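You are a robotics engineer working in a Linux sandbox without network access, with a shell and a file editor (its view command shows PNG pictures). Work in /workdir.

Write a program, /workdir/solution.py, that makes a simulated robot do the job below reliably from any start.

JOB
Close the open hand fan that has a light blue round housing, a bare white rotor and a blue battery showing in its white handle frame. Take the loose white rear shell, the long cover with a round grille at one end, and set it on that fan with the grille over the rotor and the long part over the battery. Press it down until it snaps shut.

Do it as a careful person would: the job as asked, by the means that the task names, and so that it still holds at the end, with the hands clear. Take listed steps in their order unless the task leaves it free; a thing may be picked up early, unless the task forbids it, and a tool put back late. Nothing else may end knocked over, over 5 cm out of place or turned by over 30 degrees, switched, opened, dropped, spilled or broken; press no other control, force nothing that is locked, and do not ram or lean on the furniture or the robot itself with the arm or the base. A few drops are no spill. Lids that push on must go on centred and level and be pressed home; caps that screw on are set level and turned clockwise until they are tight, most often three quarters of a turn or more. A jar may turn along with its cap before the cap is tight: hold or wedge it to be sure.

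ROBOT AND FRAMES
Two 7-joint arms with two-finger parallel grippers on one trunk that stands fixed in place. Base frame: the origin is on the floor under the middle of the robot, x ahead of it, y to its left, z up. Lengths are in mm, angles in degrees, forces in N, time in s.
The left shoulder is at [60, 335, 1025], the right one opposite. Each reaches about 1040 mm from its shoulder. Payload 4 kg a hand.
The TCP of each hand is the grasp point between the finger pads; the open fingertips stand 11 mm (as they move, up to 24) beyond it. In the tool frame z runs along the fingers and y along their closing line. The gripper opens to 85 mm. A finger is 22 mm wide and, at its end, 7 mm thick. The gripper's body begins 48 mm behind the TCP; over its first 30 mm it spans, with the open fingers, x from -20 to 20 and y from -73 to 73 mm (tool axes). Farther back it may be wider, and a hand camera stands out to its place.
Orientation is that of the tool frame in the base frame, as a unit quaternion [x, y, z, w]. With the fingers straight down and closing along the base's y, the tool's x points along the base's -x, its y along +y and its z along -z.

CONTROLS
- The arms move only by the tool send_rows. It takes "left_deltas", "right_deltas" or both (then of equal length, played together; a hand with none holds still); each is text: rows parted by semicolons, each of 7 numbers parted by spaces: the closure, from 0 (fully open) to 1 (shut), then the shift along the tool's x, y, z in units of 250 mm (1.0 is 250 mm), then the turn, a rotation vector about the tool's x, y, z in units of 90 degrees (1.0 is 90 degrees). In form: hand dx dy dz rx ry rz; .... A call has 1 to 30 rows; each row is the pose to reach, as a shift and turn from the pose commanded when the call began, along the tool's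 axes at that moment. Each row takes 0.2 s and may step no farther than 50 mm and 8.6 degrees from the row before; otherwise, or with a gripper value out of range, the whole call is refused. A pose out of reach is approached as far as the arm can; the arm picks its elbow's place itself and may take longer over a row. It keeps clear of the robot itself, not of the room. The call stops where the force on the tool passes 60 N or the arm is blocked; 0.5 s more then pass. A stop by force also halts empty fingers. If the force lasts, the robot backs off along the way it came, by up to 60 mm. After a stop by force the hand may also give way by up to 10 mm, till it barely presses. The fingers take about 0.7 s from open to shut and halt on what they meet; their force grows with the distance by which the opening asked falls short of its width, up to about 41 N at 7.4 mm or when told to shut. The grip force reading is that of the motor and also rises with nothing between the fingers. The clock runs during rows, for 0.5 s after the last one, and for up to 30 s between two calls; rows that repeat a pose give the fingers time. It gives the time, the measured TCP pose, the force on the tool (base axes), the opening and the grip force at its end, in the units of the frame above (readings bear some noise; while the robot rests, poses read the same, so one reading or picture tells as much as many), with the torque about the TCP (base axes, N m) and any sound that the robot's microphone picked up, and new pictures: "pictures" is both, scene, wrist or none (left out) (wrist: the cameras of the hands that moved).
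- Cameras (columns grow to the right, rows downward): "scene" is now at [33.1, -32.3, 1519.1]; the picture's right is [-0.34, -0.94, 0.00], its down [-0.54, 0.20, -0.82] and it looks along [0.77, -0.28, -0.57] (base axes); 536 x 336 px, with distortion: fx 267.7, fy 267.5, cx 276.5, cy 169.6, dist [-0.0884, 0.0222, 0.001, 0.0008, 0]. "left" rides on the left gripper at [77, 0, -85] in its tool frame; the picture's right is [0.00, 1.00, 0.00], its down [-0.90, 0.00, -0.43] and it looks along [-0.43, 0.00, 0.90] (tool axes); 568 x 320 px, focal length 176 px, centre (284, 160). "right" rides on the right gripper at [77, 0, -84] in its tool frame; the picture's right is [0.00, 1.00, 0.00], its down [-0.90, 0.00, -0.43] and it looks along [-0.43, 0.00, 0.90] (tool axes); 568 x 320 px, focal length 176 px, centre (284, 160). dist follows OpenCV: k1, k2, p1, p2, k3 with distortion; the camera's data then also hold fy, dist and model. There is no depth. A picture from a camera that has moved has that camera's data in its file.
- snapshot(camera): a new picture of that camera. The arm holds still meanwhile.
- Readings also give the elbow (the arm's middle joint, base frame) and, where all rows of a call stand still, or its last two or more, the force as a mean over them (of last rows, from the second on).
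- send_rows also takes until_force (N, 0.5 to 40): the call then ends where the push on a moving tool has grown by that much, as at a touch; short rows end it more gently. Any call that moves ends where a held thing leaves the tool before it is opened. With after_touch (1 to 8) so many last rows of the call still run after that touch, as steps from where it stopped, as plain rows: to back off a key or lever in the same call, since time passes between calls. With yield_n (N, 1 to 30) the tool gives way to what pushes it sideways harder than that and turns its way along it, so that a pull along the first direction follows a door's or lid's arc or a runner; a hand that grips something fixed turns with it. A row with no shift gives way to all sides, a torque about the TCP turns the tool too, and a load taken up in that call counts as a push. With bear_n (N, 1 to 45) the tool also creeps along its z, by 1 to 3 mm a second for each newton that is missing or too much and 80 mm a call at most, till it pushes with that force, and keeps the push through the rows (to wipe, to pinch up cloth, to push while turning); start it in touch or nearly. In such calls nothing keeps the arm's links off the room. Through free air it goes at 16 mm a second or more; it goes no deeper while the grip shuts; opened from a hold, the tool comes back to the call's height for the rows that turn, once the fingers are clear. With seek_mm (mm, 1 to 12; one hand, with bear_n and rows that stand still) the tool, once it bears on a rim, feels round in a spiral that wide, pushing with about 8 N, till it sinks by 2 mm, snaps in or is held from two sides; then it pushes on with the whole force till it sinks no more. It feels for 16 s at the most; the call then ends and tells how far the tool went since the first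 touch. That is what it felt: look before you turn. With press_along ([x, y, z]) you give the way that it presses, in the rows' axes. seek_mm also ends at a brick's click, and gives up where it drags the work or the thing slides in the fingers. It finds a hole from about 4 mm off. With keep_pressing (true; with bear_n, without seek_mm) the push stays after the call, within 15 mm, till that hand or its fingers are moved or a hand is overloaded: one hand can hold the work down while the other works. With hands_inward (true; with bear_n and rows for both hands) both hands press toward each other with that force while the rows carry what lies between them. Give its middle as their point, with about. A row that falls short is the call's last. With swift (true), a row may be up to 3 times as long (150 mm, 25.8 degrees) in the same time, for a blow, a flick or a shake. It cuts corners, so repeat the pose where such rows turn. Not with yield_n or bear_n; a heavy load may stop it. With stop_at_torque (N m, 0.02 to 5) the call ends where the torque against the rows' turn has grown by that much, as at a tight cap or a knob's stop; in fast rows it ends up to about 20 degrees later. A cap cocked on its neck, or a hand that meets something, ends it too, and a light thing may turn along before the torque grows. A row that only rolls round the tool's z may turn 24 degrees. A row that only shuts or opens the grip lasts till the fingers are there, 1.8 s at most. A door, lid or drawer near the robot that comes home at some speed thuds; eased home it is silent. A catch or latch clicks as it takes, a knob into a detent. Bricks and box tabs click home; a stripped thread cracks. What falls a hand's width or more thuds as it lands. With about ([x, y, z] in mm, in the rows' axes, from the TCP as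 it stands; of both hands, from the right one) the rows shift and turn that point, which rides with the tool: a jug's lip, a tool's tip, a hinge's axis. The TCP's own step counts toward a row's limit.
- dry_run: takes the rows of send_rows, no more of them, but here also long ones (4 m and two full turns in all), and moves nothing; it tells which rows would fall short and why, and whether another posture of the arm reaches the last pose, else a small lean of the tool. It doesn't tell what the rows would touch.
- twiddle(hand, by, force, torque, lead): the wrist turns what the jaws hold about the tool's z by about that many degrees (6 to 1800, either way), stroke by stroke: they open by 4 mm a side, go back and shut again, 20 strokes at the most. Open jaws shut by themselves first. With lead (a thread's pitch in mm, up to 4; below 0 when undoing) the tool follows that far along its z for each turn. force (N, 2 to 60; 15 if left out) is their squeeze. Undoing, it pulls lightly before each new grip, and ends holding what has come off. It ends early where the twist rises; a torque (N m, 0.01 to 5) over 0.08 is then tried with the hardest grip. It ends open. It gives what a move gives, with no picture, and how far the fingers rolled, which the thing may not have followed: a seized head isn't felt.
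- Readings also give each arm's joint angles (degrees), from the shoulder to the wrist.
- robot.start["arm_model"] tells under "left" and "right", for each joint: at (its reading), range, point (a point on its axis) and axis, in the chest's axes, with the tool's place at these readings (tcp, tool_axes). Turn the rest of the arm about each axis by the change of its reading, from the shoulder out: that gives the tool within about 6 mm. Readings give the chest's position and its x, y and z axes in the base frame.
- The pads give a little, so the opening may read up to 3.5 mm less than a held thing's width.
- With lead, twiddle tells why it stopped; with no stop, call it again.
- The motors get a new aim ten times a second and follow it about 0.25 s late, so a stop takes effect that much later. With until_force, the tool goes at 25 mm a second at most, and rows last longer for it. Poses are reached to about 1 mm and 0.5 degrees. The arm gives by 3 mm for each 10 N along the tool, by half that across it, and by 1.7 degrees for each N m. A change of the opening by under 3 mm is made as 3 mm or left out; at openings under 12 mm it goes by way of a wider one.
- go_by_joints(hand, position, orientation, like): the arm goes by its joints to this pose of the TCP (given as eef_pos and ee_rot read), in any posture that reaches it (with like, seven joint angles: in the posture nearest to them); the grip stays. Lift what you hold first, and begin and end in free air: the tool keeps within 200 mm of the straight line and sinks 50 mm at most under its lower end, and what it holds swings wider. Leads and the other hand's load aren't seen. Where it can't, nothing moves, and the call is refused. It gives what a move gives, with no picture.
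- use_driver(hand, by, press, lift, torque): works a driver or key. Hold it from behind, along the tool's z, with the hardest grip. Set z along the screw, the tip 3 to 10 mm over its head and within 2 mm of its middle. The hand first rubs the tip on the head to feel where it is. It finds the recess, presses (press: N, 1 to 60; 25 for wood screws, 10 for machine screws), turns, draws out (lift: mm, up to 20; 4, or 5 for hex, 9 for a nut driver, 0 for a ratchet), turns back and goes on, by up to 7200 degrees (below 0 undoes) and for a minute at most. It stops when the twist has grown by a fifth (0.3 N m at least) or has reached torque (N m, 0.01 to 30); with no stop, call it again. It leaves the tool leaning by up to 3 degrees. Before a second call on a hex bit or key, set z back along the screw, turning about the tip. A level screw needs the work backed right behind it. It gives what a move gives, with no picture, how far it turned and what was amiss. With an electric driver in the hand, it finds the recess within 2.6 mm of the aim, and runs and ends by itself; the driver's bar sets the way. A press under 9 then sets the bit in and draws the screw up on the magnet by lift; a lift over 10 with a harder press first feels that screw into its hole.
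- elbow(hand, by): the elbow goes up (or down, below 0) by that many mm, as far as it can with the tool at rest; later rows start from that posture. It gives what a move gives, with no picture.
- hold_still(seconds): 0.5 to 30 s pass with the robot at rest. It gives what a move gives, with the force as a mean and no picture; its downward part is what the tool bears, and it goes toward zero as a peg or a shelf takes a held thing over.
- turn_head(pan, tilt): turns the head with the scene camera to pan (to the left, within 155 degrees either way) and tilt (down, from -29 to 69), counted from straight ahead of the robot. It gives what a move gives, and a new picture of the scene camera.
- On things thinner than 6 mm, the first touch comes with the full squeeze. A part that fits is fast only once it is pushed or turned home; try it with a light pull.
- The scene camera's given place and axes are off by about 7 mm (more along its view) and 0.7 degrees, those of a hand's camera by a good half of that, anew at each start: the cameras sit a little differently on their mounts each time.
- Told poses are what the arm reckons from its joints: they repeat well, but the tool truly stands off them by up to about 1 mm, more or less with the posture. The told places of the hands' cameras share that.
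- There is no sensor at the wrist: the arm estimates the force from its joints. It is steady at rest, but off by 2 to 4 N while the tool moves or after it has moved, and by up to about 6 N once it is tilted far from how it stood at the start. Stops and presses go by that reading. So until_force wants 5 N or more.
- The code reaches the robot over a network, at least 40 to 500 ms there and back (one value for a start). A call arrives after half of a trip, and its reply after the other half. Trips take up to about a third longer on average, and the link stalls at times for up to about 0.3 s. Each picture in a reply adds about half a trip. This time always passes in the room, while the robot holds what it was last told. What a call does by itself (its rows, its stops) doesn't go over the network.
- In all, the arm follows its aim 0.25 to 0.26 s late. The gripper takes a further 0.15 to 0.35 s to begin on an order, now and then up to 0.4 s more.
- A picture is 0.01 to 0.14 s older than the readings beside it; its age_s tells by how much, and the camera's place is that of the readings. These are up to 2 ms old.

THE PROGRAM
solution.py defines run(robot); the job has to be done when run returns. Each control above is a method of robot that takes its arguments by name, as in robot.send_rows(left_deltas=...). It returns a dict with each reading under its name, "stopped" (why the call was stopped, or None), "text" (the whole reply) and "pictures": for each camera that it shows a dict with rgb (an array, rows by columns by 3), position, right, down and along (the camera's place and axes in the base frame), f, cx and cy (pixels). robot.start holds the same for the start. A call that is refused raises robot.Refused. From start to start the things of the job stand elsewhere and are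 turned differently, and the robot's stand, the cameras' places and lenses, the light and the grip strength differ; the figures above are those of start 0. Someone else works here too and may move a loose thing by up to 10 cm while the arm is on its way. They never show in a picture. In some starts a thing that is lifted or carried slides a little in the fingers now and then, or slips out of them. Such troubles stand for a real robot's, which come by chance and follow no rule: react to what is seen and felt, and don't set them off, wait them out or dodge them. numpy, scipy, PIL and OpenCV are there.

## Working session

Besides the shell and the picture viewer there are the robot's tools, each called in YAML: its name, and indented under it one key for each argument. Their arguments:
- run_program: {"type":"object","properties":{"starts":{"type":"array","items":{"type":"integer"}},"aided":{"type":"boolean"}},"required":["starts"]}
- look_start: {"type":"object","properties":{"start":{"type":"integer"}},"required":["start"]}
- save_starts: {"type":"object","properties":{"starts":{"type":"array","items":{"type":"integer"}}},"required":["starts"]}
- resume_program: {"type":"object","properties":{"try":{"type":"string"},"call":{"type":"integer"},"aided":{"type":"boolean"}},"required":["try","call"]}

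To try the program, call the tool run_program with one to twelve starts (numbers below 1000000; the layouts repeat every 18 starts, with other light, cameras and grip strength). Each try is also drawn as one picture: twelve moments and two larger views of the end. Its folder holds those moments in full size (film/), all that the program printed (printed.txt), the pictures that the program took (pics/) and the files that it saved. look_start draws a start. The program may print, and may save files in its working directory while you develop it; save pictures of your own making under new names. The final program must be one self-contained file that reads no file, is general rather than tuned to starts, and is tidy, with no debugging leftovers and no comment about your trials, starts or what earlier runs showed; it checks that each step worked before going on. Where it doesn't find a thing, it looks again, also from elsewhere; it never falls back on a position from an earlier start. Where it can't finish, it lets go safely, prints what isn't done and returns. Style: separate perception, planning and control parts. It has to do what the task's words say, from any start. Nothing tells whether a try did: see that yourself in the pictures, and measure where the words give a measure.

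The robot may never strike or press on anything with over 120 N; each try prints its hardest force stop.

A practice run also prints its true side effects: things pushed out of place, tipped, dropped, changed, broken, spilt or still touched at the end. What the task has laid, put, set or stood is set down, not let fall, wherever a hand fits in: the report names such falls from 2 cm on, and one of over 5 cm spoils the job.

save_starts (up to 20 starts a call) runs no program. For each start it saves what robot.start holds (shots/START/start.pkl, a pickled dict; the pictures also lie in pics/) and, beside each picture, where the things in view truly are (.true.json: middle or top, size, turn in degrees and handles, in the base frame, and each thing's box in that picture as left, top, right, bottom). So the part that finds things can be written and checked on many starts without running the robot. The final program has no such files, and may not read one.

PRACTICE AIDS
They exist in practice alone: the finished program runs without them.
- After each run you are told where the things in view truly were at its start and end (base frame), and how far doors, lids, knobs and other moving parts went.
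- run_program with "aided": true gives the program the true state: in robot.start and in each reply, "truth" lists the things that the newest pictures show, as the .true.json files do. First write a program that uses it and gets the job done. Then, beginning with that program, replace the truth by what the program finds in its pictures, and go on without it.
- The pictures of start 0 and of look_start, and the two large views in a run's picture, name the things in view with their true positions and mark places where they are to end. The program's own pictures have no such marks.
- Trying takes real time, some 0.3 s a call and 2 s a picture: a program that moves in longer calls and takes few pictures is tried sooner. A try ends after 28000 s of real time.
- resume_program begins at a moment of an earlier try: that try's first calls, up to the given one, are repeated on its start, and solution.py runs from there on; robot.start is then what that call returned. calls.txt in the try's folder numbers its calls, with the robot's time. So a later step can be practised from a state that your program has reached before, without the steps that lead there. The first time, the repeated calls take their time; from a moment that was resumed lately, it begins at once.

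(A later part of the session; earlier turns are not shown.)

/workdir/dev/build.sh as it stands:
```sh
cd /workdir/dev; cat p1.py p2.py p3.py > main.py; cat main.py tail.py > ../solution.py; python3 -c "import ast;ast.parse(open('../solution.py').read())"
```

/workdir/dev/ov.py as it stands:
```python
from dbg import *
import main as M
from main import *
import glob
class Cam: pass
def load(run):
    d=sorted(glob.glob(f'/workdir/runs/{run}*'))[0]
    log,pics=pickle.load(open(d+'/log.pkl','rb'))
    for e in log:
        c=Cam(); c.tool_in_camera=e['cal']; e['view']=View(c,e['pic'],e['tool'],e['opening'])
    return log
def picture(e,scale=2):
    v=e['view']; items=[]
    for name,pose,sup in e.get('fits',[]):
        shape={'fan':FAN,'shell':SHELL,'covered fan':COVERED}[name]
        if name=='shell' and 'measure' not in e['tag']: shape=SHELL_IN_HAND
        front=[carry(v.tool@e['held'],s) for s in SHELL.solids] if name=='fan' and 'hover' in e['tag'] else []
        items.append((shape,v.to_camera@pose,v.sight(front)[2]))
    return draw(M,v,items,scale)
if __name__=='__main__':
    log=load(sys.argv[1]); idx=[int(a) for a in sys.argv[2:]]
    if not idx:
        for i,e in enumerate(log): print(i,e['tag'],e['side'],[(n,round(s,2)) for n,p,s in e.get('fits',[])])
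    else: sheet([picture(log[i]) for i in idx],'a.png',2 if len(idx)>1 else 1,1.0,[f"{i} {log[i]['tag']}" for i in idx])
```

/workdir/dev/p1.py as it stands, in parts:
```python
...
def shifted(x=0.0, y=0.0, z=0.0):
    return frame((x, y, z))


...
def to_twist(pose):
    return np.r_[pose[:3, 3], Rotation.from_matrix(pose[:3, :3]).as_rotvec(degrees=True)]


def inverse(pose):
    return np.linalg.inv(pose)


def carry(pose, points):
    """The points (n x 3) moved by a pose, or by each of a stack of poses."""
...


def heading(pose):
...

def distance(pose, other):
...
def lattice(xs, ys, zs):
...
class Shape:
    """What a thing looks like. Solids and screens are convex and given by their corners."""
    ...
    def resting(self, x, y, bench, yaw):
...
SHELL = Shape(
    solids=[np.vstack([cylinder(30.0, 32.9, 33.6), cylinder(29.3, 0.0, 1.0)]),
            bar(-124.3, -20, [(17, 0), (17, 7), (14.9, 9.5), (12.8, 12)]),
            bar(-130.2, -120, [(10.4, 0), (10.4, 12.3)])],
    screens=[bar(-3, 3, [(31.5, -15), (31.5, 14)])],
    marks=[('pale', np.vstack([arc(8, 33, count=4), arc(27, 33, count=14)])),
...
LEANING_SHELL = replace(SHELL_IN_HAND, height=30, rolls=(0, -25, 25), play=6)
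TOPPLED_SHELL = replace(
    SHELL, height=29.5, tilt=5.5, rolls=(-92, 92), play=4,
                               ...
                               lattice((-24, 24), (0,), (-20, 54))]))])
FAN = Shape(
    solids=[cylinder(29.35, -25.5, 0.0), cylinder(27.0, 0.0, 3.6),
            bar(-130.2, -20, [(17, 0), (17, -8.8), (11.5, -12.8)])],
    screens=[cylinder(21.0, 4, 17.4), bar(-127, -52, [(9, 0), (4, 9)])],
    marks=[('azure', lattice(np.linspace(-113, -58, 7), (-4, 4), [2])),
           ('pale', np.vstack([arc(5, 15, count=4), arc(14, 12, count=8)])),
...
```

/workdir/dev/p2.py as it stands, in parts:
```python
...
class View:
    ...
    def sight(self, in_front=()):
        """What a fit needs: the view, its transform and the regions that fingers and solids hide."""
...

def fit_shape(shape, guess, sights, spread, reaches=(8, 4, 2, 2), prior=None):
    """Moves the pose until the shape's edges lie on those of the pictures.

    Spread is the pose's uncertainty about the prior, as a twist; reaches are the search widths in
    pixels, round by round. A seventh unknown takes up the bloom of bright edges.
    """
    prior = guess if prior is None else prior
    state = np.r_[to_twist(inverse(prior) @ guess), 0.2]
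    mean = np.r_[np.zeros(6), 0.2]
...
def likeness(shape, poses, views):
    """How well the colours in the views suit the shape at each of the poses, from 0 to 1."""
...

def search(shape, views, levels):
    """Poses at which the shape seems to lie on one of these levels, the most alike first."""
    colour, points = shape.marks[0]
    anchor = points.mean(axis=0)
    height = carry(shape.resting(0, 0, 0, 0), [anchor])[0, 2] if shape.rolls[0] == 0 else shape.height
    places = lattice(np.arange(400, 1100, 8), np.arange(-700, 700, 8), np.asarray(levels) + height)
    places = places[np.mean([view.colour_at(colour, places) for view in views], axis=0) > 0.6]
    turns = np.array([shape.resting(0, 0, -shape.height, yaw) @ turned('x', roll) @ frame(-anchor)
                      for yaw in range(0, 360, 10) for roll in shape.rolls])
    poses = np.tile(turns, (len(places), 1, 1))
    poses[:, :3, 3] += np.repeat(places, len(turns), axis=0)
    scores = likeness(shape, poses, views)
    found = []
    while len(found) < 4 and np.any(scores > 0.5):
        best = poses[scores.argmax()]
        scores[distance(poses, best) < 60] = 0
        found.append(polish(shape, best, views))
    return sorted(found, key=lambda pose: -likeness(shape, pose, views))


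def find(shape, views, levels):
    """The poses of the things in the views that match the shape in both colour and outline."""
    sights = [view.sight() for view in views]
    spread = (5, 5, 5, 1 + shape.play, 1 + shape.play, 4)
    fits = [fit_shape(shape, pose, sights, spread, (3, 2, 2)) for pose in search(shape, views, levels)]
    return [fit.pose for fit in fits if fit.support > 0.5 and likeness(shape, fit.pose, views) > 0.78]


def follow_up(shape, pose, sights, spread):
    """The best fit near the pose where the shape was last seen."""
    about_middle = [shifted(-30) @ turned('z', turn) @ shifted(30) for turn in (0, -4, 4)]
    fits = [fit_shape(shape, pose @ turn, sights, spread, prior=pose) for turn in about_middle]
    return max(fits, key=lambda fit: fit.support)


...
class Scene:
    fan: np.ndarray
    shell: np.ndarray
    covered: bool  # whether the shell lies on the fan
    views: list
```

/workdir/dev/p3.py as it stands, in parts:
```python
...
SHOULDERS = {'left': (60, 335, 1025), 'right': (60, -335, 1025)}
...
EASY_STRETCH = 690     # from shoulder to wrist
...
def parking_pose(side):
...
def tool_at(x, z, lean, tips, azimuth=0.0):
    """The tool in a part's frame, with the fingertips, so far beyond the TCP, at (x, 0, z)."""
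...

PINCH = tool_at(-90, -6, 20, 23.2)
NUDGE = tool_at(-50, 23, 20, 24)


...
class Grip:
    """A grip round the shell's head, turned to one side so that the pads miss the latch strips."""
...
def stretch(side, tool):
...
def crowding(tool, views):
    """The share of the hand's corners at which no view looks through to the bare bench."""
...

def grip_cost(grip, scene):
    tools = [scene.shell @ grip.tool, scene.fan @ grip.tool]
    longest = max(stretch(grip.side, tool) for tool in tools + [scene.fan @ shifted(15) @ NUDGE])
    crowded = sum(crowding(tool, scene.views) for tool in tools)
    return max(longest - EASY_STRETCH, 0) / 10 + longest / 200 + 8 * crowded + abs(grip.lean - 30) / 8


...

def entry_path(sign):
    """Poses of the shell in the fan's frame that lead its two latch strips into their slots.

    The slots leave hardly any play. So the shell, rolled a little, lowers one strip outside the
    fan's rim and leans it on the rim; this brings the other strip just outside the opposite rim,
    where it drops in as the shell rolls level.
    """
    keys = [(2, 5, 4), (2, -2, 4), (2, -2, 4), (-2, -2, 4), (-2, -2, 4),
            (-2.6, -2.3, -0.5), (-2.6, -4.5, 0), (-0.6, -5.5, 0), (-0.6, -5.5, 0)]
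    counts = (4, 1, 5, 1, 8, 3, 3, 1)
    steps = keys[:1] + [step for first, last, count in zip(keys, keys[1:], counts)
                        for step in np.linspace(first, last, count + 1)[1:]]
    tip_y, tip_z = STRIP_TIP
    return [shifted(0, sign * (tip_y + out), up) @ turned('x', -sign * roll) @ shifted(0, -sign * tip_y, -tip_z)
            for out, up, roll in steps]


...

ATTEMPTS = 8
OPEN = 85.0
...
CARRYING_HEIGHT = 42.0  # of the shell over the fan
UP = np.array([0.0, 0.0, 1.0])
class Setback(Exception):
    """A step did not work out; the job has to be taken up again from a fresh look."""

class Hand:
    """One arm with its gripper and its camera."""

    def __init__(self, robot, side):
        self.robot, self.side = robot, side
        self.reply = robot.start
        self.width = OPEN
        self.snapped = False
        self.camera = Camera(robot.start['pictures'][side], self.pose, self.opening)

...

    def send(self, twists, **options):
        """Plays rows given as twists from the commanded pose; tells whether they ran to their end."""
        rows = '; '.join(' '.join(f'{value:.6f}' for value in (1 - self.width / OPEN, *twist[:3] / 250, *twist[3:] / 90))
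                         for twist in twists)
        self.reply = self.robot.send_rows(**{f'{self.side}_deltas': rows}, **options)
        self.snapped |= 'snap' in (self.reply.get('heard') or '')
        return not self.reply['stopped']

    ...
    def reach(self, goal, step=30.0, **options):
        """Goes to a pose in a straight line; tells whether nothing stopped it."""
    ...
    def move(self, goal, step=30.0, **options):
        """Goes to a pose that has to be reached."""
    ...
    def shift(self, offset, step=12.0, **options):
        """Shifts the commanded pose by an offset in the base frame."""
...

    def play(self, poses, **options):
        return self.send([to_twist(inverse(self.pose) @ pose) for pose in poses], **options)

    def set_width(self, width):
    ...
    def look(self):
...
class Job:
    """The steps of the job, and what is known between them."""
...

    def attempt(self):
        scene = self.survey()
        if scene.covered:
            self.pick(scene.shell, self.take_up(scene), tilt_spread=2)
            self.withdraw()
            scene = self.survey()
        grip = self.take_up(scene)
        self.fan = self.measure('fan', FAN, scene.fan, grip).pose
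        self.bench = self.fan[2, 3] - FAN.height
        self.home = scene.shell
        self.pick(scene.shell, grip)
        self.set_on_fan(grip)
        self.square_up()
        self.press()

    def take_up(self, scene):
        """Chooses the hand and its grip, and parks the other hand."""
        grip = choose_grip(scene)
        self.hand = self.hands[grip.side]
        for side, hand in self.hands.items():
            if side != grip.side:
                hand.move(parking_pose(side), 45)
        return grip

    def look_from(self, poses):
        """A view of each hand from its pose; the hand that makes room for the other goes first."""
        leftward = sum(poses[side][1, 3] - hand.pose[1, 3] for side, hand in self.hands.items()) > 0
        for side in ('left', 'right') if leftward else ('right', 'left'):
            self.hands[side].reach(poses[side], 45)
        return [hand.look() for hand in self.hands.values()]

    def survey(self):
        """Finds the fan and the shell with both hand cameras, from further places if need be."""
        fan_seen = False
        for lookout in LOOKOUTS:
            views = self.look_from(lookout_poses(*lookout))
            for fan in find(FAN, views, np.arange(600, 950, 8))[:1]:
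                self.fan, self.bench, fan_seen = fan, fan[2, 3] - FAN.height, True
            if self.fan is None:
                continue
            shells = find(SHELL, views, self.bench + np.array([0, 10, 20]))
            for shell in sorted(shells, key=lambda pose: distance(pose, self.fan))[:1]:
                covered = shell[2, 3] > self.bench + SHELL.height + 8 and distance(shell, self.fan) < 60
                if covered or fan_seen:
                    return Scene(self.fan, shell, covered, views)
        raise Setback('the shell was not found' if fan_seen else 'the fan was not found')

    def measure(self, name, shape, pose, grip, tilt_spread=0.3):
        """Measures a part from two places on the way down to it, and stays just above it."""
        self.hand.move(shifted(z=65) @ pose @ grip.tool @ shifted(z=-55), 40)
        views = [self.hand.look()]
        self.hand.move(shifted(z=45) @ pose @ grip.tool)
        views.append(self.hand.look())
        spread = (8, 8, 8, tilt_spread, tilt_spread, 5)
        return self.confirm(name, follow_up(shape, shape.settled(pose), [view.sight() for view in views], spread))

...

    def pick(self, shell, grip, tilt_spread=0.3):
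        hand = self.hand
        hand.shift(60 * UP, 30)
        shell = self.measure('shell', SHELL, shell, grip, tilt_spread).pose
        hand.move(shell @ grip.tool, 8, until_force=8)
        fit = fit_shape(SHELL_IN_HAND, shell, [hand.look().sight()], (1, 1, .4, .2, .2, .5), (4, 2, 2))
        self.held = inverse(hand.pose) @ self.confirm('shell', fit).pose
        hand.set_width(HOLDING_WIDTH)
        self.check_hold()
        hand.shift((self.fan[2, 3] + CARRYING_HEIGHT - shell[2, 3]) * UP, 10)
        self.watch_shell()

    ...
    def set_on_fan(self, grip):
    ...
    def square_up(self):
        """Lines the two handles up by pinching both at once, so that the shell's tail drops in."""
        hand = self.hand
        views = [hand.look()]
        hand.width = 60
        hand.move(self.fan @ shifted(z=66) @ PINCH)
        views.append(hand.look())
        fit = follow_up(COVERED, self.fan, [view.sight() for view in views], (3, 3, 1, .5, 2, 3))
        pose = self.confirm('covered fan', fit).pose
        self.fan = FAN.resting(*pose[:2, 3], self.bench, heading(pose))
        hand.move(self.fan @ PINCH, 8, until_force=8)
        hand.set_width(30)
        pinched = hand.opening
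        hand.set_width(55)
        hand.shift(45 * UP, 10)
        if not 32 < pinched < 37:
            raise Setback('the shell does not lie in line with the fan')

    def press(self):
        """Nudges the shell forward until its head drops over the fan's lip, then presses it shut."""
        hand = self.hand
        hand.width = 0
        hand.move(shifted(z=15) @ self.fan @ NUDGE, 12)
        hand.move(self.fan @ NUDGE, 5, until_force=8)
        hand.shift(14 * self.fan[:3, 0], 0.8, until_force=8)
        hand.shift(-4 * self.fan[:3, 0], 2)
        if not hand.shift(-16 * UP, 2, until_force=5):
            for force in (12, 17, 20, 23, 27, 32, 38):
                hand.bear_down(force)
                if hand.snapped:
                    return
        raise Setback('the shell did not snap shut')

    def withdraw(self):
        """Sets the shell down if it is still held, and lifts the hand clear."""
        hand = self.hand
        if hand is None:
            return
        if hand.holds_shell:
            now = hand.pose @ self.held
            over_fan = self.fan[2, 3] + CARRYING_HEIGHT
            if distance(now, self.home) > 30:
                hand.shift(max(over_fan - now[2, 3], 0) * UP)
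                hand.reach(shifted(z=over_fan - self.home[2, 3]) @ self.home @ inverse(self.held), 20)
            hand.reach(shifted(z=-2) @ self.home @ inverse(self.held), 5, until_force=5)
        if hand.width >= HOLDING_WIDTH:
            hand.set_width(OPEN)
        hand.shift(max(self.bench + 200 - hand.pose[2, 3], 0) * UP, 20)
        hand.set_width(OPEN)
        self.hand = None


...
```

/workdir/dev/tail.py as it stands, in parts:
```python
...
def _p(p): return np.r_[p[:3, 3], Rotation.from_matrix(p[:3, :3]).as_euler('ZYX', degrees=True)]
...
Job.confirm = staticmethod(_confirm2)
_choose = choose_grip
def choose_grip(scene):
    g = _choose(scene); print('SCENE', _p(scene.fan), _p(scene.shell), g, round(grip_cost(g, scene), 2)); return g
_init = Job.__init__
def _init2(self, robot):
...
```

```bash
cd /workdir; cut -c1-520 runs/031_start4/dry.txt
```

```text
left [6.5, 42.5, -30.0, 54.9, 26.0, 77.0, 148.3]
left -120 ['stopped', 'text', 'left hand would fall short', 'truth', 'pictures'] None None 0.33 left hand would fall short: row 1, 2 (row 1: joint 7 at its end (1 is at the shoulder); short by 128.0 mm and 78.0 degrees; no clear posture reaches the last pose from here; it does with the tool turned by [10.0, -25.0, 13.0] degrees about the base axes)
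left -90 ['stopped', 'text', 'left hand would fall short', 'truth', 'pictures'] None None 0.26 left hand would fall short: row 1, 2 (row 1: joint 7 at its end (1 is at the shoulder); short by 101.0 mm and 47.0 degrees; another posture of the arm reaches the last pose)
left -60 ['stopped', 'text', 'left hand would fall short', 'truth', 'pictures'] None None 0.23 left hand would fall short: row 1, 2 (row 1: joint 7 at its end (1 is at the shoulder); short by 49.0 mm and 16.0 degrees; another posture of the arm reaches the last pose)
left -30 ['stopped', 'text', 'every row is in reach', 'truth', 'pictures'] None None 0.12 every row is in reach
left 0 ['stopped', 'text', 'every row is in reach', 'truth', 'pictures'] None None 0.11 every row is in reach
left 30 ['stopped', 'text', 'every row is in reach', 'truth', 'pictures'] None None 0.1 every row is in reach
left 60 ['stopped', 'text', 'left hand would fall short', 'truth', 'pictures'] None None 0.28 left hand would fall short: row 1, 2 (row 1: the arm would meet the other arm; short by 27.0 mm and 9.0 degrees; no clear posture reaches the last pose from here; it does with the tool turned by [-6.0, -10.0, -9.0] degrees about the base axes)
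left 90 ['stopped', 'text', 'left hand would fall short', 'truth', 'pictures'] None None 0.3 left hand would fall short: row 1, 2 (row 1: joint 4 at its end (1 is at the shoulder); short by 67.0 mm and 31.0 degrees; no clear posture reaches the last pose from here; it does with the tool turned by [0.0, -24.0, -18.0] degrees about the base axes)
left 120 ['stopped', 'text', 'left hand would fall short', 'truth', 'pictures'] None None 0.32 left hand would fall short: row 1, 2 (row 1: joint 4 at its end (1 is at the shoulder); short by 106.0 mm and 63.0 degrees; no clear posture reaches the last pose from here)
right [3.0, 44.1, -39.1, 55.2, 33.1, 78.4, 144.9]
right -120 ['stopped', 'text', 'right hand would fall short', 'truth', 'pictures'] None None 0.32 right hand would fall short: row 1, 2 (row 1: joint 4 at its end (1 is at the shoulder); short by 224.0 mm and 80.0 degrees; no clear posture reaches the last pose from here)
right -90 ['stopped', 'text', 'right hand would fall short', 'truth', 'pictures'] None None 0.3 right hand would fall short: row 1, 2 (row 1: the arm would meet the other arm; short by 207.0 mm and 56.0 degrees; no clear posture reaches the last pose from here)
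right -60 ['stopped', 'text', 'right hand would fall short', 'truth', 'pictures'] None None 0.31 right hand would fall short: row 1, 2 (row 1: the arm would meet the other arm; short by 182.0 mm and 35.0 degrees; no clear posture reaches the last pose from here)
right -30 ['stopped', 'text', 'right hand would fall short', 'truth', 'pictures'] None None 0.24 right hand would fall short: row 1, 2 (row 1: the arm would meet the other arm; short by 150.0 mm and 17.0 degrees; no clear posture reaches the last pose from here; it does with the tool turned by [21.0, -12.0, 18.0] degrees about the base axes)
right 0 ['stopped', 'text', 'right hand would fall short', 'truth', 'pictures'] None None 0.31 right hand would fall short: row 1, 2 (row 1: the arm would meet the other arm; short by 112.0 mm and 9.0 degrees; another posture of the arm reaches the last pose)
right 30 ['stopped', 'text', 'right hand would fall short', 'truth', 'pictures'] None None 0.29 right hand would fall short: row 1, 2 (row 1: the arm would meet the other arm; short by 48.0 mm and 6.0 degrees; another posture of the arm reaches the last pose)
right 60 ['stopped', 'text', 'right hand would fall short', 'truth', 'pictures'] None None 0.24 right hand would fall short: row 1, 2 (row 1: joint 7 at its end (1 is at the shoulder); short by 54.0 mm and 11.0 degrees; another posture of the arm reaches the last pose)
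right 90 ['stopped', 'text', 'right hand would fall short', 'truth', 'pictures'] None None 0.24 right hand would fall short: row 1, 2 (row 1: joint 7 at its end (1 is at the shoulder); short by 150.0 mm and 44.0 degrees; no clear posture reaches the last pose from here; it does with the tool turned by [0.0, -24.0, -18.0] degrees about the base axes)
right 120 ['stopped', 'text', 'right hand would fall short', 'truth', 'pictures'] None None 0.27 right hand would fall short: row 1, 2 (row 1: joint 7 at its end (1 is at the shoulder); short by 198.0 mm and 75.0 degrees; no clear posture reaches the last pose from here)
```

```bash
cd /workdir/dev; python3 - <<'EOF'
p=open('p1.py').read()
i=p.index("TOPPLED_SHELL"); j=p.index("FAN = Shape(")
p=p[:i]+p[j:]
open('p1.py','w').write(p)
p=open('p2.py').read()
i=p.index('def search'); j=p.index("    places = places[np.mean")
p=p[:i]+'''def search(shape, views, levels):
    """Poses at which the shape seems to lie on one of these levels, the most alike first."""
    colour, points = shape.marks[0]
    anchor = points.mean(axis=0)
    height = carry(shape.resting(0, 0, 0, 0), [anchor])[0, 2]
    places = lattice(np.arange(400, 1100, 8), np.arange(-700, 700, 8), np.asarray(levels) + height)
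'''+p[j:]
p=p.replace("""    fits = [fit_shape(shape, pose, sights, spread, (3, 2, 2)) for pose in search(shape, views, levels)]
    return [fit.pose for fit in fits if fit.support > 0.5 and likeness(shape, fit.pose, views) > 0.78]
""","""    fits = [best_of(fit_shape(shape, pose, sights, spread, (reach, 3, 2, 2)) for reach in (3, 6))
            for pose in search(shape, views, levels)]
    return [fit.pose for fit in fits if fit.support > 0.6 and likeness(shape, fit.pose, views) > 0.78]
""")
p=p.replace("""def fit_shape(""","""def best_of(fits):
    return max(fits, key=lambda fit: fit.support)


def fit_shape(""",1)
p=p.replace("""    fits = [fit_shape(shape, pose @ turn, sights, spread, prior=pose) for turn in about_middle]
    return max(fits, key=lambda fit: fit.support)
""","""    return best_of(fit_shape(shape, pose @ turn, sights, spread, prior=pose) for turn in about_middle)
""")
p=p.replace("""    fan: np.ndarray
    shell: np.ndarray
    covered: bool  # whether the shell lies on the fan
    views: list""","""    shell: np.ndarray
    posture: Shape    # of the shell
    in_the_way: bool  # whether the shell lies on the fan or hides it
    views: list""")
open('p2.py','w').write(p)

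p=open('p3.py').read()
p=p.replace("""PINCH = tool_at(-90, -6, 20, 23.2)
NUDGE = tool_at(-50, 23, 20, 24)
""","""PINCHES = [tool_at(-90, -6, lean, 23.2) for lean in (20, 27, 34)]
NUDGES = [tool_at(-50, 23, lean, 24) for lean in (20, 27, 34)]
""")
i=p.index('def grip_cost'); j=p.index('def entry_path')
p=p[:i]+'''def grip_cost(grip, places, views):
    tools = [place @ grip.tool for place in places]
    longest = max(stretch(grip.side, tool) for tool in tools)
    crowded = sum(crowding(tool, views) for tool in tools)
    return max(longest - EASY_STRETCH, 0) / 10 + longest / 200 + 8 * crowded + abs(grip.lean - 30) / 8


def rank_grips(places, views):
    """The grips, first those that reach the shell at these places most easily and with most room."""
    grips = [Grip(*choice) for choice in itertools.product(SHOULDERS, (1, -1), (15, 30, 36, 42))]
    return sorted(grips, key=lambda grip: grip_cost(grip, places, views))


def first_in_reach(side, fan, tools):
    """The first of these tool poses on the fan that is easy to reach, or else the nearest to that."""
    return min((fan @ tool for tool in tools), key=lambda tool: max(stretch(side, tool), EASY_STRETCH - 10))


'''+p[j:]
p=p.replace("ATTEMPTS = 8","ATTEMPTS = 10")
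p=p.replace('''class Hand:
''','''class DeadEnd(Exception):
    """The job cannot be finished from the state that things are in."""


class Hand:
''')
i=p.index('    def send(self'); j=p.index("        self.snapped |=")
p=p[:i]+'''    def rows(self, twists):
        rows = [(1 - self.width / OPEN, *twist[:3] / 250, *twist[3:] / 90) for twist in twists]
        return {f'{self.side}_deltas': '; '.join(' '.join(f'{value:.6f}' for value in row) for row in rows)}

    def twists_to(self, poses):
        return [to_twist(inverse(self.pose) @ pose) for pose in poses]

    def can_reach(self, poses):
        return 'fall short' not in self.robot.dry_run(**self.rows(self.twists_to(poses)))['text']

    def send(self, twists, **options):
        """Plays rows given as twists from the commanded pose; tells whether they ran to their end."""
        self.reply = self.robot.send_rows(**self.rows(twists), **options)
'''+p[j:]
p=p.replace('''    def play(self, poses, **options):
        return self.send([to_twist(inverse(self.pose) @ pose) for pose in poses], **options)
''','''    def play(self, poses):
        self.send(self.twists_to(poses))
''')
i=p.index('    def attempt(self):'); j=p.index('    def look_from')
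p=p[:i]+'''    def attempt(self):
        scene = self.survey()
        if scene.in_the_way:
            self.pick(scene, self.choose_grip(scene, self.home))
            raise Setback('the shell lay askew at the fan and goes back to the bench')
        grip = self.choose_grip(scene, self.fan)
        self.fan = self.measure('fan', FAN, self.fan, grip).pose
        self.bench = self.fan[2, 3] - FAN.height
        if scene.posture is SHELL:
            self.home = SHELL.resting(*scene.shell[:2, 3], self.bench, heading(scene.shell))
        self.pick(scene, grip)
        self.set_on_fan(grip)
        self.square_up()
        self.press()

    def choose_grip(self, scene, goal):
        """Chooses a hand and a grip that can take the shell to the goal, and parks the other hand."""
        above = shifted(z=60)
        way = [above @ goal, above @ scene.shell, scene.shell, above @ scene.shell, above @ goal, goal]
        for grip in rank_grips([scene.shell, goal], scene.views):
            other = 'left' if grip.side == 'right' else 'right'
            self.hands[other].move(parking_pose(other), 45)
            if self.hands[grip.side].can_reach([place @ grip.tool for place in way]):
                self.hand = self.hands[grip.side]
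                return grip
        raise DeadEnd('the shell or the fan is out of reach')

'''+p[j:]
i=p.index("            shells = find(SHELL"); j=p.index('    def measure')
p=p[:i]+'''            for posture in (SHELL,) if self.home is None else (SHELL, LEANING_SHELL):
                shells = sorted(find(posture, views, [self.bench]), key=lambda pose: distance(pose, self.fan))
                if shells:
                    gap = distance(shells[0], self.fan)
                    in_the_way = self.home is not None and gap < (75 if fan_seen else 120)
                    if fan_seen or in_the_way:
                        return Scene(shells[0], posture, in_the_way, views)
        raise DeadEnd('the shell was not found lying grille up' if fan_seen else 'the fan was not found')

'''+p[j:]
p=p.replace("def measure(self, name, shape, pose, grip, tilt_spread=0.3):","def measure(self, name, shape, pose, grip):")
p=p.replace("spread = (8, 8, 8, tilt_spread, tilt_spread, 5)","spread = (8, 8, 8, 0.3 + shape.play / 2, 0.3 + shape.play / 2, 5)")
p=p.replace("def pick(self, shell, grip, tilt_spread=0.3):","def pick(self, scene, grip):")
p=p.replace("self.measure('shell', SHELL, shell, grip, tilt_spread).pose","self.measure('shell', scene.posture, scene.shell, grip).pose")
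p=p.replace("""        views = [hand.look()]
        hand.width = 60
        hand.move(self.fan @ shifted(z=66) @ PINCH)""","""        views = [hand.look()]
        hand.width = 60
        hand.move(shifted(z=66) @ first_in_reach(hand.side, self.fan, PINCHES))""")
p=p.replace("hand.move(self.fan @ PINCH, 8, until_force=8)","hand.move(first_in_reach(hand.side, self.fan, PINCHES), 8, until_force=8)")
p=p.replace("""        hand.width = 0
        hand.move(shifted(z=15) @ self.fan @ NUDGE, 12)
        hand.move(self.fan @ NUDGE, 5, until_force=8)""","""        behind_head = first_in_reach(hand.side, self.fan, NUDGES)
        hand.width = 0
        hand.move(shifted(z=15) @ behind_head, 12)
        hand.move(behind_head, 5, until_force=8)""")
i=p.index("    def withdraw")
p=p[:i]+'''    def put_back(self):
        """Sets the shell down where it lay on the bench."""
        hand, level = self.hand, self.fan[2, 3] + CARRYING_HEIGHT
        shell = hand.pose @ self.held
        if distance(shell, self.home) > 30:
            hand.shift(max(level - shell[2, 3], 0) * UP)
            hand.reach(shifted(z=level - self.home[2, 3]) @ self.home @ inverse(self.held), 20)
        hand.reach(shifted(z=-2) @ self.home @ inverse(self.held), 5, until_force=5)

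    def withdraw(self):
        """Puts the shell back if it is still held, and lifts the hand clear."""
        hand = self.hand
        if hand is None:
            return
        if hand.holds_shell:
            self.put_back()
        if hand.width > 0:
            hand.set_width(OPEN)
        hand.shift(max(self.bench + 200 - hand.pose[2, 3], 0) * UP, 20)
        hand.set_width(OPEN)
        self.hand = None


def run(robot):
    job = Job(robot)
    for _ in range(ATTEMPTS):
        try:
            job.attempt()
        except (Setback, robot.Refused) as setback:
            print(f'Setback: {setback}.')
        except DeadEnd as reason:
            print(f'Giving up: {reason}.')
            break
        finally:
            job.withdraw()
        if any(hand.snapped for hand in job.hands.values()):
            print('The shell has snapped shut on the fan.')
            return
    print('Not done: the shell is not snapped onto the fan.')
'''
open('p3.py','w').write(p)
p=open('tail.py').read()
i=p.index('_choose = choose_grip'); j=p.index('_init = Job')
p=p[:i]+'''_choose = Job.choose_grip
def _choose2(self, scene, goal):
    g = _choose(self, scene, goal); R = rank_grips([scene.shell, goal], scene.views)
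    print('SCENE', _p(self.fan), _p(scene.shell), g, round(grip_cost(g, [scene.shell, goal], scene.views), 2), 'rank', R.index(g), scene.posture.play, scene.in_the_way); return g
Job.choose_grip = _choose2
'''+p[j:]
open('tail.py','w').write(p)
EOF
sh build.sh; cat > t7.py <<'EOF'
from ov import *
np.set_printoptions(precision=0, suppress=True, linewidth=200)
from multiprocessing import Pool
import os
def job(a):
    run,k=a; log=load(run); views=[log[k]['view'],log[k+1]['view']]; sights=[v.sight() for v in views]; s=f'{run[4:]}:{k}'
    for nm,S,lv in (('F',FAN,np.arange(600,950,8)),('S',SHELL,[760]),('L',LEANING_SHELL,[760])):
        R=[]
        for pose in search(S,views,lv):
            f=best_of(fit_shape(S,pose,sights,(5,5,5,1+S.play,1+S.play,4),(r,3,2,2)) for r in (3,6)); R.append((f.support,likeness(S,f.pose,views),f.pose))
        R.sort(key=lambda r:-r[0]*r[1])
        s+=f' {nm} '+' '.join(f'{a*100:.0f}/{b*100:.0f}' for a,b,_ in R[:2])
    return s
A=[(os.path.basename(d),0) for d in sorted(glob.glob('/workdir/runs/02[678]*'))]+[('026_start7',11),('030_start37',8),('030_start41',8),('030_start39',8),('030_start38',8)]
with Pool(4) as P: print('\n'.join(P.map(job,A)))
EOF
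OMP_NUM_THREADS=1 python3 t7.py
```

```text
start4:0 F 98/93 S 90/92 31/75 L 93/92 28/71
start5:0 F 87/95 S 79/92 29/76 L 72/93 24/68
start6:0 F 95/95 S 86/91 35/70 L 41/73 38/60
start7:0 F 97/96 S 91/89 28/70 L 95/90 26/75
start8:0 F 90/93 S 89/93 34/68 L 90/93 25/73
start9:0 F 98/94 S 93/92 33/72 L 92/92 57/73
start10:0 F 90/92 S 98/94 20/72 L 97/94 33/67
start11:0 F 81/96 S 81/94 31/72 L 88/94 43/55
start12:0 F 95/96 S 84/93 45/63 L 88/93 39/74
start13:0 F 95/95 21/52 S 85/93 30/72 L 40/68 28/75
start14:0 F 77/93 S 92/90 33/71 L 63/73 32/70
start7:0 F 97/96 S 91/89 28/70 L 95/90 26/75
start15:0 F 96/94 S 71/90 34/71 L 85/92 24/73
start16:0 F 96/91 S 89/90 29/76 L 90/90 44/60
start17:0 F 94/96 S 82/89 31/73 L 90/89 28/70
start31:0 F 97/94 S 80/89 29/74 L 89/89 31/77
start32:0 F 86/91 S 68/88 37/68 L 59/89 37/69
start33:0 F 96/94 S 90/91 31/71 L 94/91 26/69
start34:0 F 95/94 S 86/92 41/65 L 43/73 41/58
start35:0 F 94/95 S 84/90 34/71 L 89/90 45/63
start7:11 F  S 50/79 25/74 L 82/84 50/74
start37:8 F 56/78 S 45/73 27/77 L 93/83 42/59
start41:8 F  S 42/75 32/67 L 92/88 32/60
start39:8 F 88/92 S 40/75 32/71 L 58/74 46/82
start38:8 F 88/92 24/59 S 73/93 38/65 L 36/67 31/73
```

```bash
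cd /workdir; sh dev/build.sh; wc -l dev/*.py solution.py; cat dev/build.sh; cat dev/tail.py; cat dev/x2.py
```

```text
   145 dev/bundle.py
   248 dev/core.py
    63 dev/ctl.py
    12 dev/dbg.py
    27 dev/ds.py
    10 dev/ds2.py
    23 dev/ds3.py
    32 dev/exp10.py
    16 dev/exp11.py
    65 dev/exp3.py
    49 dev/exp4.py
    52 dev/exp5.py
    25 dev/exp6.py
    20 dev/exp7.py
    18 dev/exp8.py
    39 dev/exp9.py
    17 dev/explore1.py
    53 dev/explore2.py
    30 dev/geom.py
    26 dev/kin.py
    35 dev/lib.py
   820 dev/main.py
    24 dev/ov.py
    12 dev/ov1.py
    18 dev/ov2.py
   136 dev/p1.py
   287 dev/p2.py
   397 dev/p3.py
    34 dev/padtest.py
     8 dev/sheet.py
    20 dev/sm.py
    22 dev/t1.py
     9 dev/t10.py
    10 dev/t11.py
    11 dev/t12.py
     7 dev/t13.py
     8 dev/t14.py
     6 dev/t2.py
     6 dev/t3.py
    13 dev/t4.py
     7 dev/t5.py
     7 dev/t6.py
    15 dev/t7.py
    10 dev/t8.py
     6 dev/t9.py
    74 dev/tail.py
    13 dev/x1.py
    21 dev/x2.py
    14 dev/x3.py
   894 solution.py
  3914 total
cd /workdir/dev; cat p1.py p2.py p3.py > main.py; cat main.py tail.py > ../solution.py; python3 -c "import ast;ast.parse(open('../solution.py').read())"


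# ---- development only
import pickle, sys
np.set_printoptions(precision=1, suppress=True, linewidth=200)
_log, _fits, _job = [], [], []
def _where():
    f = sys._getframe(2); names = []
    while f:
        if 'self' in f.f_locals and isinstance(f.f_locals['self'], Job): names.append(f.f_code.co_name)
        f = f.f_back
    return '.'.join(reversed([n for n in names if n not in ('attempt', 'confirm', 'carry_to', 'watch_shell')]))
def _p(p): return np.r_[p[:3, 3], Rotation.from_matrix(p[:3, :3]).as_euler('ZYX', degrees=True)]
def _truth(r):
    t = {x['name']: x for x in r.get('truth') or []}
    return ' '.join(f"{n[-5:]}{[int(c) for c in t[n]['centre']]}{t[n]['yaw'] + 90:.0f}/{t[n]['tilt']}" for n in ('handle frame', 'rear shell') if n in t)
def _resume(robot, name, side):
    import glob
    log, pics = pickle.load(open(glob.glob(f'/workdir/runs/{name}*/log.pkl')[0], 'rb'))
    robot.start['pictures'] = pics
    job = Job(robot); job.hand = job.hands[side]; job.bench = 760
    for s, h in job.hands.items():
        e = [e for e in log if e['side'] == s][-1]
        h.camera.tool_in_camera = e['cal']; h.camera.pad_views = [None] * 4
    return job, log
def _observe(job):
    h = job.hands['left' if job.hand.side == 'right' else 'right']; s = 1 if h.side == 'left' else -1
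    if s > 0: p, t = carry(job.fan, [(-130, 170, 45), (-45, 0, 5)])
    else: p, t = carry(job.fan, [(-190, -120, 75), (-45, 0, 5)])
    d = t - p; az = np.degrees(np.arctan2(d[1], d[0])); lean = np.degrees(np.arctan2(np.hypot(d[0], d[1]), -d[2])) - 25.5 + 22
    P = frame(p) @ turned('z', az) @ turned('y', -lean) @ DOWN @ shifted(-77, 0, 85)
    h.reach(shifted(z=80) @ P); h.reach(P, 15); return h
_look = Hand.look
def _look2(self):
    r = self.robot.snapshot(camera=self.side); pic = r['pictures'][self.side]
    v = self.camera.view(pic, self.pose, self.opening); j = _job[0]
    _log.append(dict(tag=_where(), side=self.side, pic=pic, tool=self.pose, opening=self.opening, cal=self.camera.tool_in_camera, fan=j.fan, held=j.held, truth=r.get('truth'), t=r.get('t')))
    return v
Hand.look = _look2
_send = Hand.send
def _send2(self, twists, **o):
    ok = _send(self, twists, **o); j = _job[0]
    rel = to_twist(inverse(j.fan) @ self.pose @ j.held) if j.held is not None and self.width == HOLDING_WIDTH else self.pose[:3, 3]
    print('  ', round(self.reply['t'], 1), _where(), self.side[0], rel, 'F', np.array(self.reply[f'{self.side}_contact_force']), 'o', self.opening, self.reply[f'{self.side}_grip_force'], (self.reply['stopped'] or '')[:60], self.reply.get('heard') or '', _truth(self.reply))
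    return ok
Hand.send = _send2
_confirm = Job.confirm
def _confirm2(name, fit):
    j = _job[0]; ref = None
    if name != 'shell' and j.fan is not None: ref = j.fan
    if name == 'shell' and j.hand.width == HOLDING_WIDTH: ref = j.hand.pose @ j.held
    print('FIT', _where(), name, _p(fit.pose), round(fit.support, 2), '' if ref is None else to_twist(inverse(ref) @ fit.pose))
    _log[-1].setdefault('fits', []).append((name, fit.pose, fit.support))
    return _confirm(name, fit)
Job.confirm = staticmethod(_confirm2)
_choose = Job.choose_grip
def _choose2(self, scene, goal):
    g = _choose(self, scene, goal); R = rank_grips([scene.shell, goal], scene.views)
    print('SCENE', _p(self.fan), _p(scene.shell), g, round(grip_cost(g, [scene.shell, goal], scene.views), 2), 'rank', R.index(g), scene.posture.play, scene.in_the_way); return g
Job.choose_grip = _choose2
_init = Job.__init__
def _init2(self, robot):
    _job.append(self); _init(self, robot)
Job.__init__ = _init2
_run = run
def run(robot):
    import io, contextlib
    buf = io.StringIO()
    try:
        with contextlib.redirect_stdout(buf): _run(robot)
    finally:
        open('trace.txt', 'w').write(buf.getvalue())
        pickle.dump((_log, robot.start['pictures']), open('log.pkl', 'wb'))
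        print('\n'.join(l for l in buf.getvalue().splitlines() if not l.startswith(('  ', 'FIT', 'SCENE'))))

import os, re
for _mode in (1, 2, 3, 4, 5, 0):
    try: os.mkdir(f'/tmp/dropmode{_mode}'); break
    except FileExistsError: pass
_done = []; print(os.getcwd())
def _drop(hand):
    _done.append(1); print('DROP', _mode)
    for w in (57, 60, 63, 66): hand.width = w; hand.send([np.zeros(6)] * 2)
    hand.set_width(HOLDING_WIDTH)
_carry = Job.carry_to
def _carry2(self, shell, step):
    if not _done:
        h = self.hand; goal = shell @ inverse(self.held); z = (inverse(self.fan) @ shell)[2, 3]
        share = {0: 0.0, 1: 0.55, 2: 0.8, 3: 0.9, 4: 1.0}.get(_mode)
        if share is not None:
            h.glide(to_twist(inverse(h.pose) @ goal) * share, step); _drop(h)
        elif z < 35:
            h.move(goal, step); _drop(h)
    return _carry(self, shell, step)
Job.carry_to = _carry2
```

```bash
cd /workdir; cat dev/p1.py
```

```text
"""Closes the open hand fan: sets the loose rear shell on it and presses it until it snaps shut.

Lengths are in mm, angles in degrees, forces in N; poses are 4x4 matrices in the base frame.
The frame of the fan or the shell has its origin on the axis of the round head, level with the
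seam between the two; x runs from tail to head and z points to the grille. When the fan is shut,
the two frames coincide.
"""
import itertools
from dataclasses import dataclass, field, replace

import cv2
import numpy as np
from scipy.ndimage import gaussian_filter, map_coordinates
from scipy.spatial.transform import Rotation


# ======================================================================== geometry

def frame(shift=(0, 0, 0), turn=None):
    pose = np.eye(4)
    pose[:3, 3] = shift
    if turn is not None:
        pose[:3, :3] = turn.as_matrix()
    return pose


def shifted(x=0.0, y=0.0, z=0.0):
    return frame((x, y, z))


def turned(axis, degrees):
    return frame(turn=Rotation.from_euler(axis, degrees, degrees=True))


def from_twist(twist):
    return frame(twist[:3], Rotation.from_rotvec(twist[3:6], degrees=True))


def to_twist(pose):
    return np.r_[pose[:3, 3], Rotation.from_matrix(pose[:3, :3]).as_rotvec(degrees=True)]


def inverse(pose):
    return np.linalg.inv(pose)


def carry(pose, points):
    """The points (n x 3) moved by a pose, or by each of a stack of poses."""
    return np.asarray(points, float) @ np.swapaxes(pose[..., :3, :3], -1, -2) + pose[..., None, :3, 3]


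def heading(pose):
    return np.degrees(np.arctan2(pose[1, 0], pose[0, 0]))


def distance(pose, other):
    return np.linalg.norm(pose[..., :3, 3] - other[..., :3, 3], axis=-1)


def lattice(xs, ys, zs):
    return np.stack(np.meshgrid(xs, ys, zs, indexing='ij'), axis=-1).reshape(-1, 3).astype(float)


def line(start, end, count=20):
    return np.linspace(start, end, count)


def arc(radius, z, first=0.0, last=360.0, count=64):
    angles = np.radians(np.linspace(first, last, count, endpoint=False))
    return np.c_[radius * np.cos(angles), radius * np.sin(angles), np.full(count, z)]


def bar(first_x, last_x, half_profile):
    return np.array([(x, side * y, z) for x in (first_x, last_x)
                     for y, z in half_profile for side in (1, -1)], float)


def cylinder(radius, bottom, top):
    return np.vstack([arc(radius, bottom), arc(radius, top)])


# ======================================================================== models of parts and hand

@dataclass
class Shape:
    """What a thing looks like. Solids and screens are convex and given by their corners."""
    solids: list = field(default_factory=list)   # bodies whose outlines are matched
    screens: list = field(default_factory=list)  # bodies that only hide edges
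    creases: list = field(default_factory=list)  # further edges, seen bright on their right
    marks: list = field(default_factory=list)    # (colour, points); the first one leads the search
    ground: str = 'bench'                        # what its outline is seen against
    height: float = 0.0                          # of the origin over the bench, at rest
    tilt: float = 0.0                            # head up, at rest
    rolls: tuple = (0,)                          # about its length, at rest
    play: float = 0.0                            # by how much tilt and roll may differ from these

    def moved(self, pose):
        return replace(self, **{name: [carry(pose, points) for points in getattr(self, name)]
                                for name in ('solids', 'screens', 'creases')})

    def resting(self, x, y, bench, yaw):
        return shifted(x, y, bench + self.height) @ turned('z', yaw) @ turned('y', -self.tilt)

    def settled(self, pose):
        """The pose with the tilt that the shape has at rest, where that is known."""
        return pose if self.play else self.resting(*pose[:2, 3], pose[2, 3] - self.height, heading(pose))


def surroundings(head_z, handle_z):
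    return np.vstack([arc(39, head_z, -130, 150, 14),
                      lattice(np.linspace(-125, -50, 6), (-25, 25), [handle_z])])


SHELL = Shape(
    solids=[np.vstack([cylinder(30.0, 32.9, 33.6), cylinder(29.3, 0.0, 1.0)]),
            bar(-124.3, -20, [(17, 0), (17, 7), (14.9, 9.5), (12.8, 12)]),
            bar(-130.2, -120, [(10.4, 0), (10.4, 12.3)])],
    screens=[bar(-3, 3, [(31.5, -15), (31.5, 14)])],
    marks=[('pale', np.vstack([arc(8, 33, count=4), arc(27, 33, count=14)])),
           ('pale', lattice(np.linspace(-122, -40, 7), (-12, 0, 12), [11])),
           ('bare', surroundings(22, 6))],
    height=13.6, tilt=6.25)
SHELL_IN_HAND = replace(SHELL, ground='any', creases=[arc(30.0, 33.6, 365, 0), arc(29.5, 12, 158, 204, 12)])
LEANING_SHELL = replace(SHELL_IN_HAND, height=30, rolls=(0, -25, 25), play=6)
FAN = Shape(
    solids=[cylinder(29.35, -25.5, 0.0), cylinder(27.0, 0.0, 3.6),
            bar(-130.2, -20, [(17, 0), (17, -8.8), (11.5, -12.8)])],
    screens=[cylinder(21.0, 4, 17.4), bar(-127, -52, [(9, 0), (4, 9)])],
    marks=[('azure', lattice(np.linspace(-113, -58, 7), (-4, 4), [2])),
           ('pale', np.vstack([arc(5, 15, count=4), arc(14, 12, count=8)])),
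           ('pale', arc(26, 2, count=14)),
           ('bare', surroundings(-8, -4))],
    height=28.9, tilt=7.3)
COVERED = Shape(
    solids=[solid + (0, 0, 2.5) for solid in SHELL.solids] + FAN.solids,
    height=FAN.height, tilt=FAN.tilt)
```

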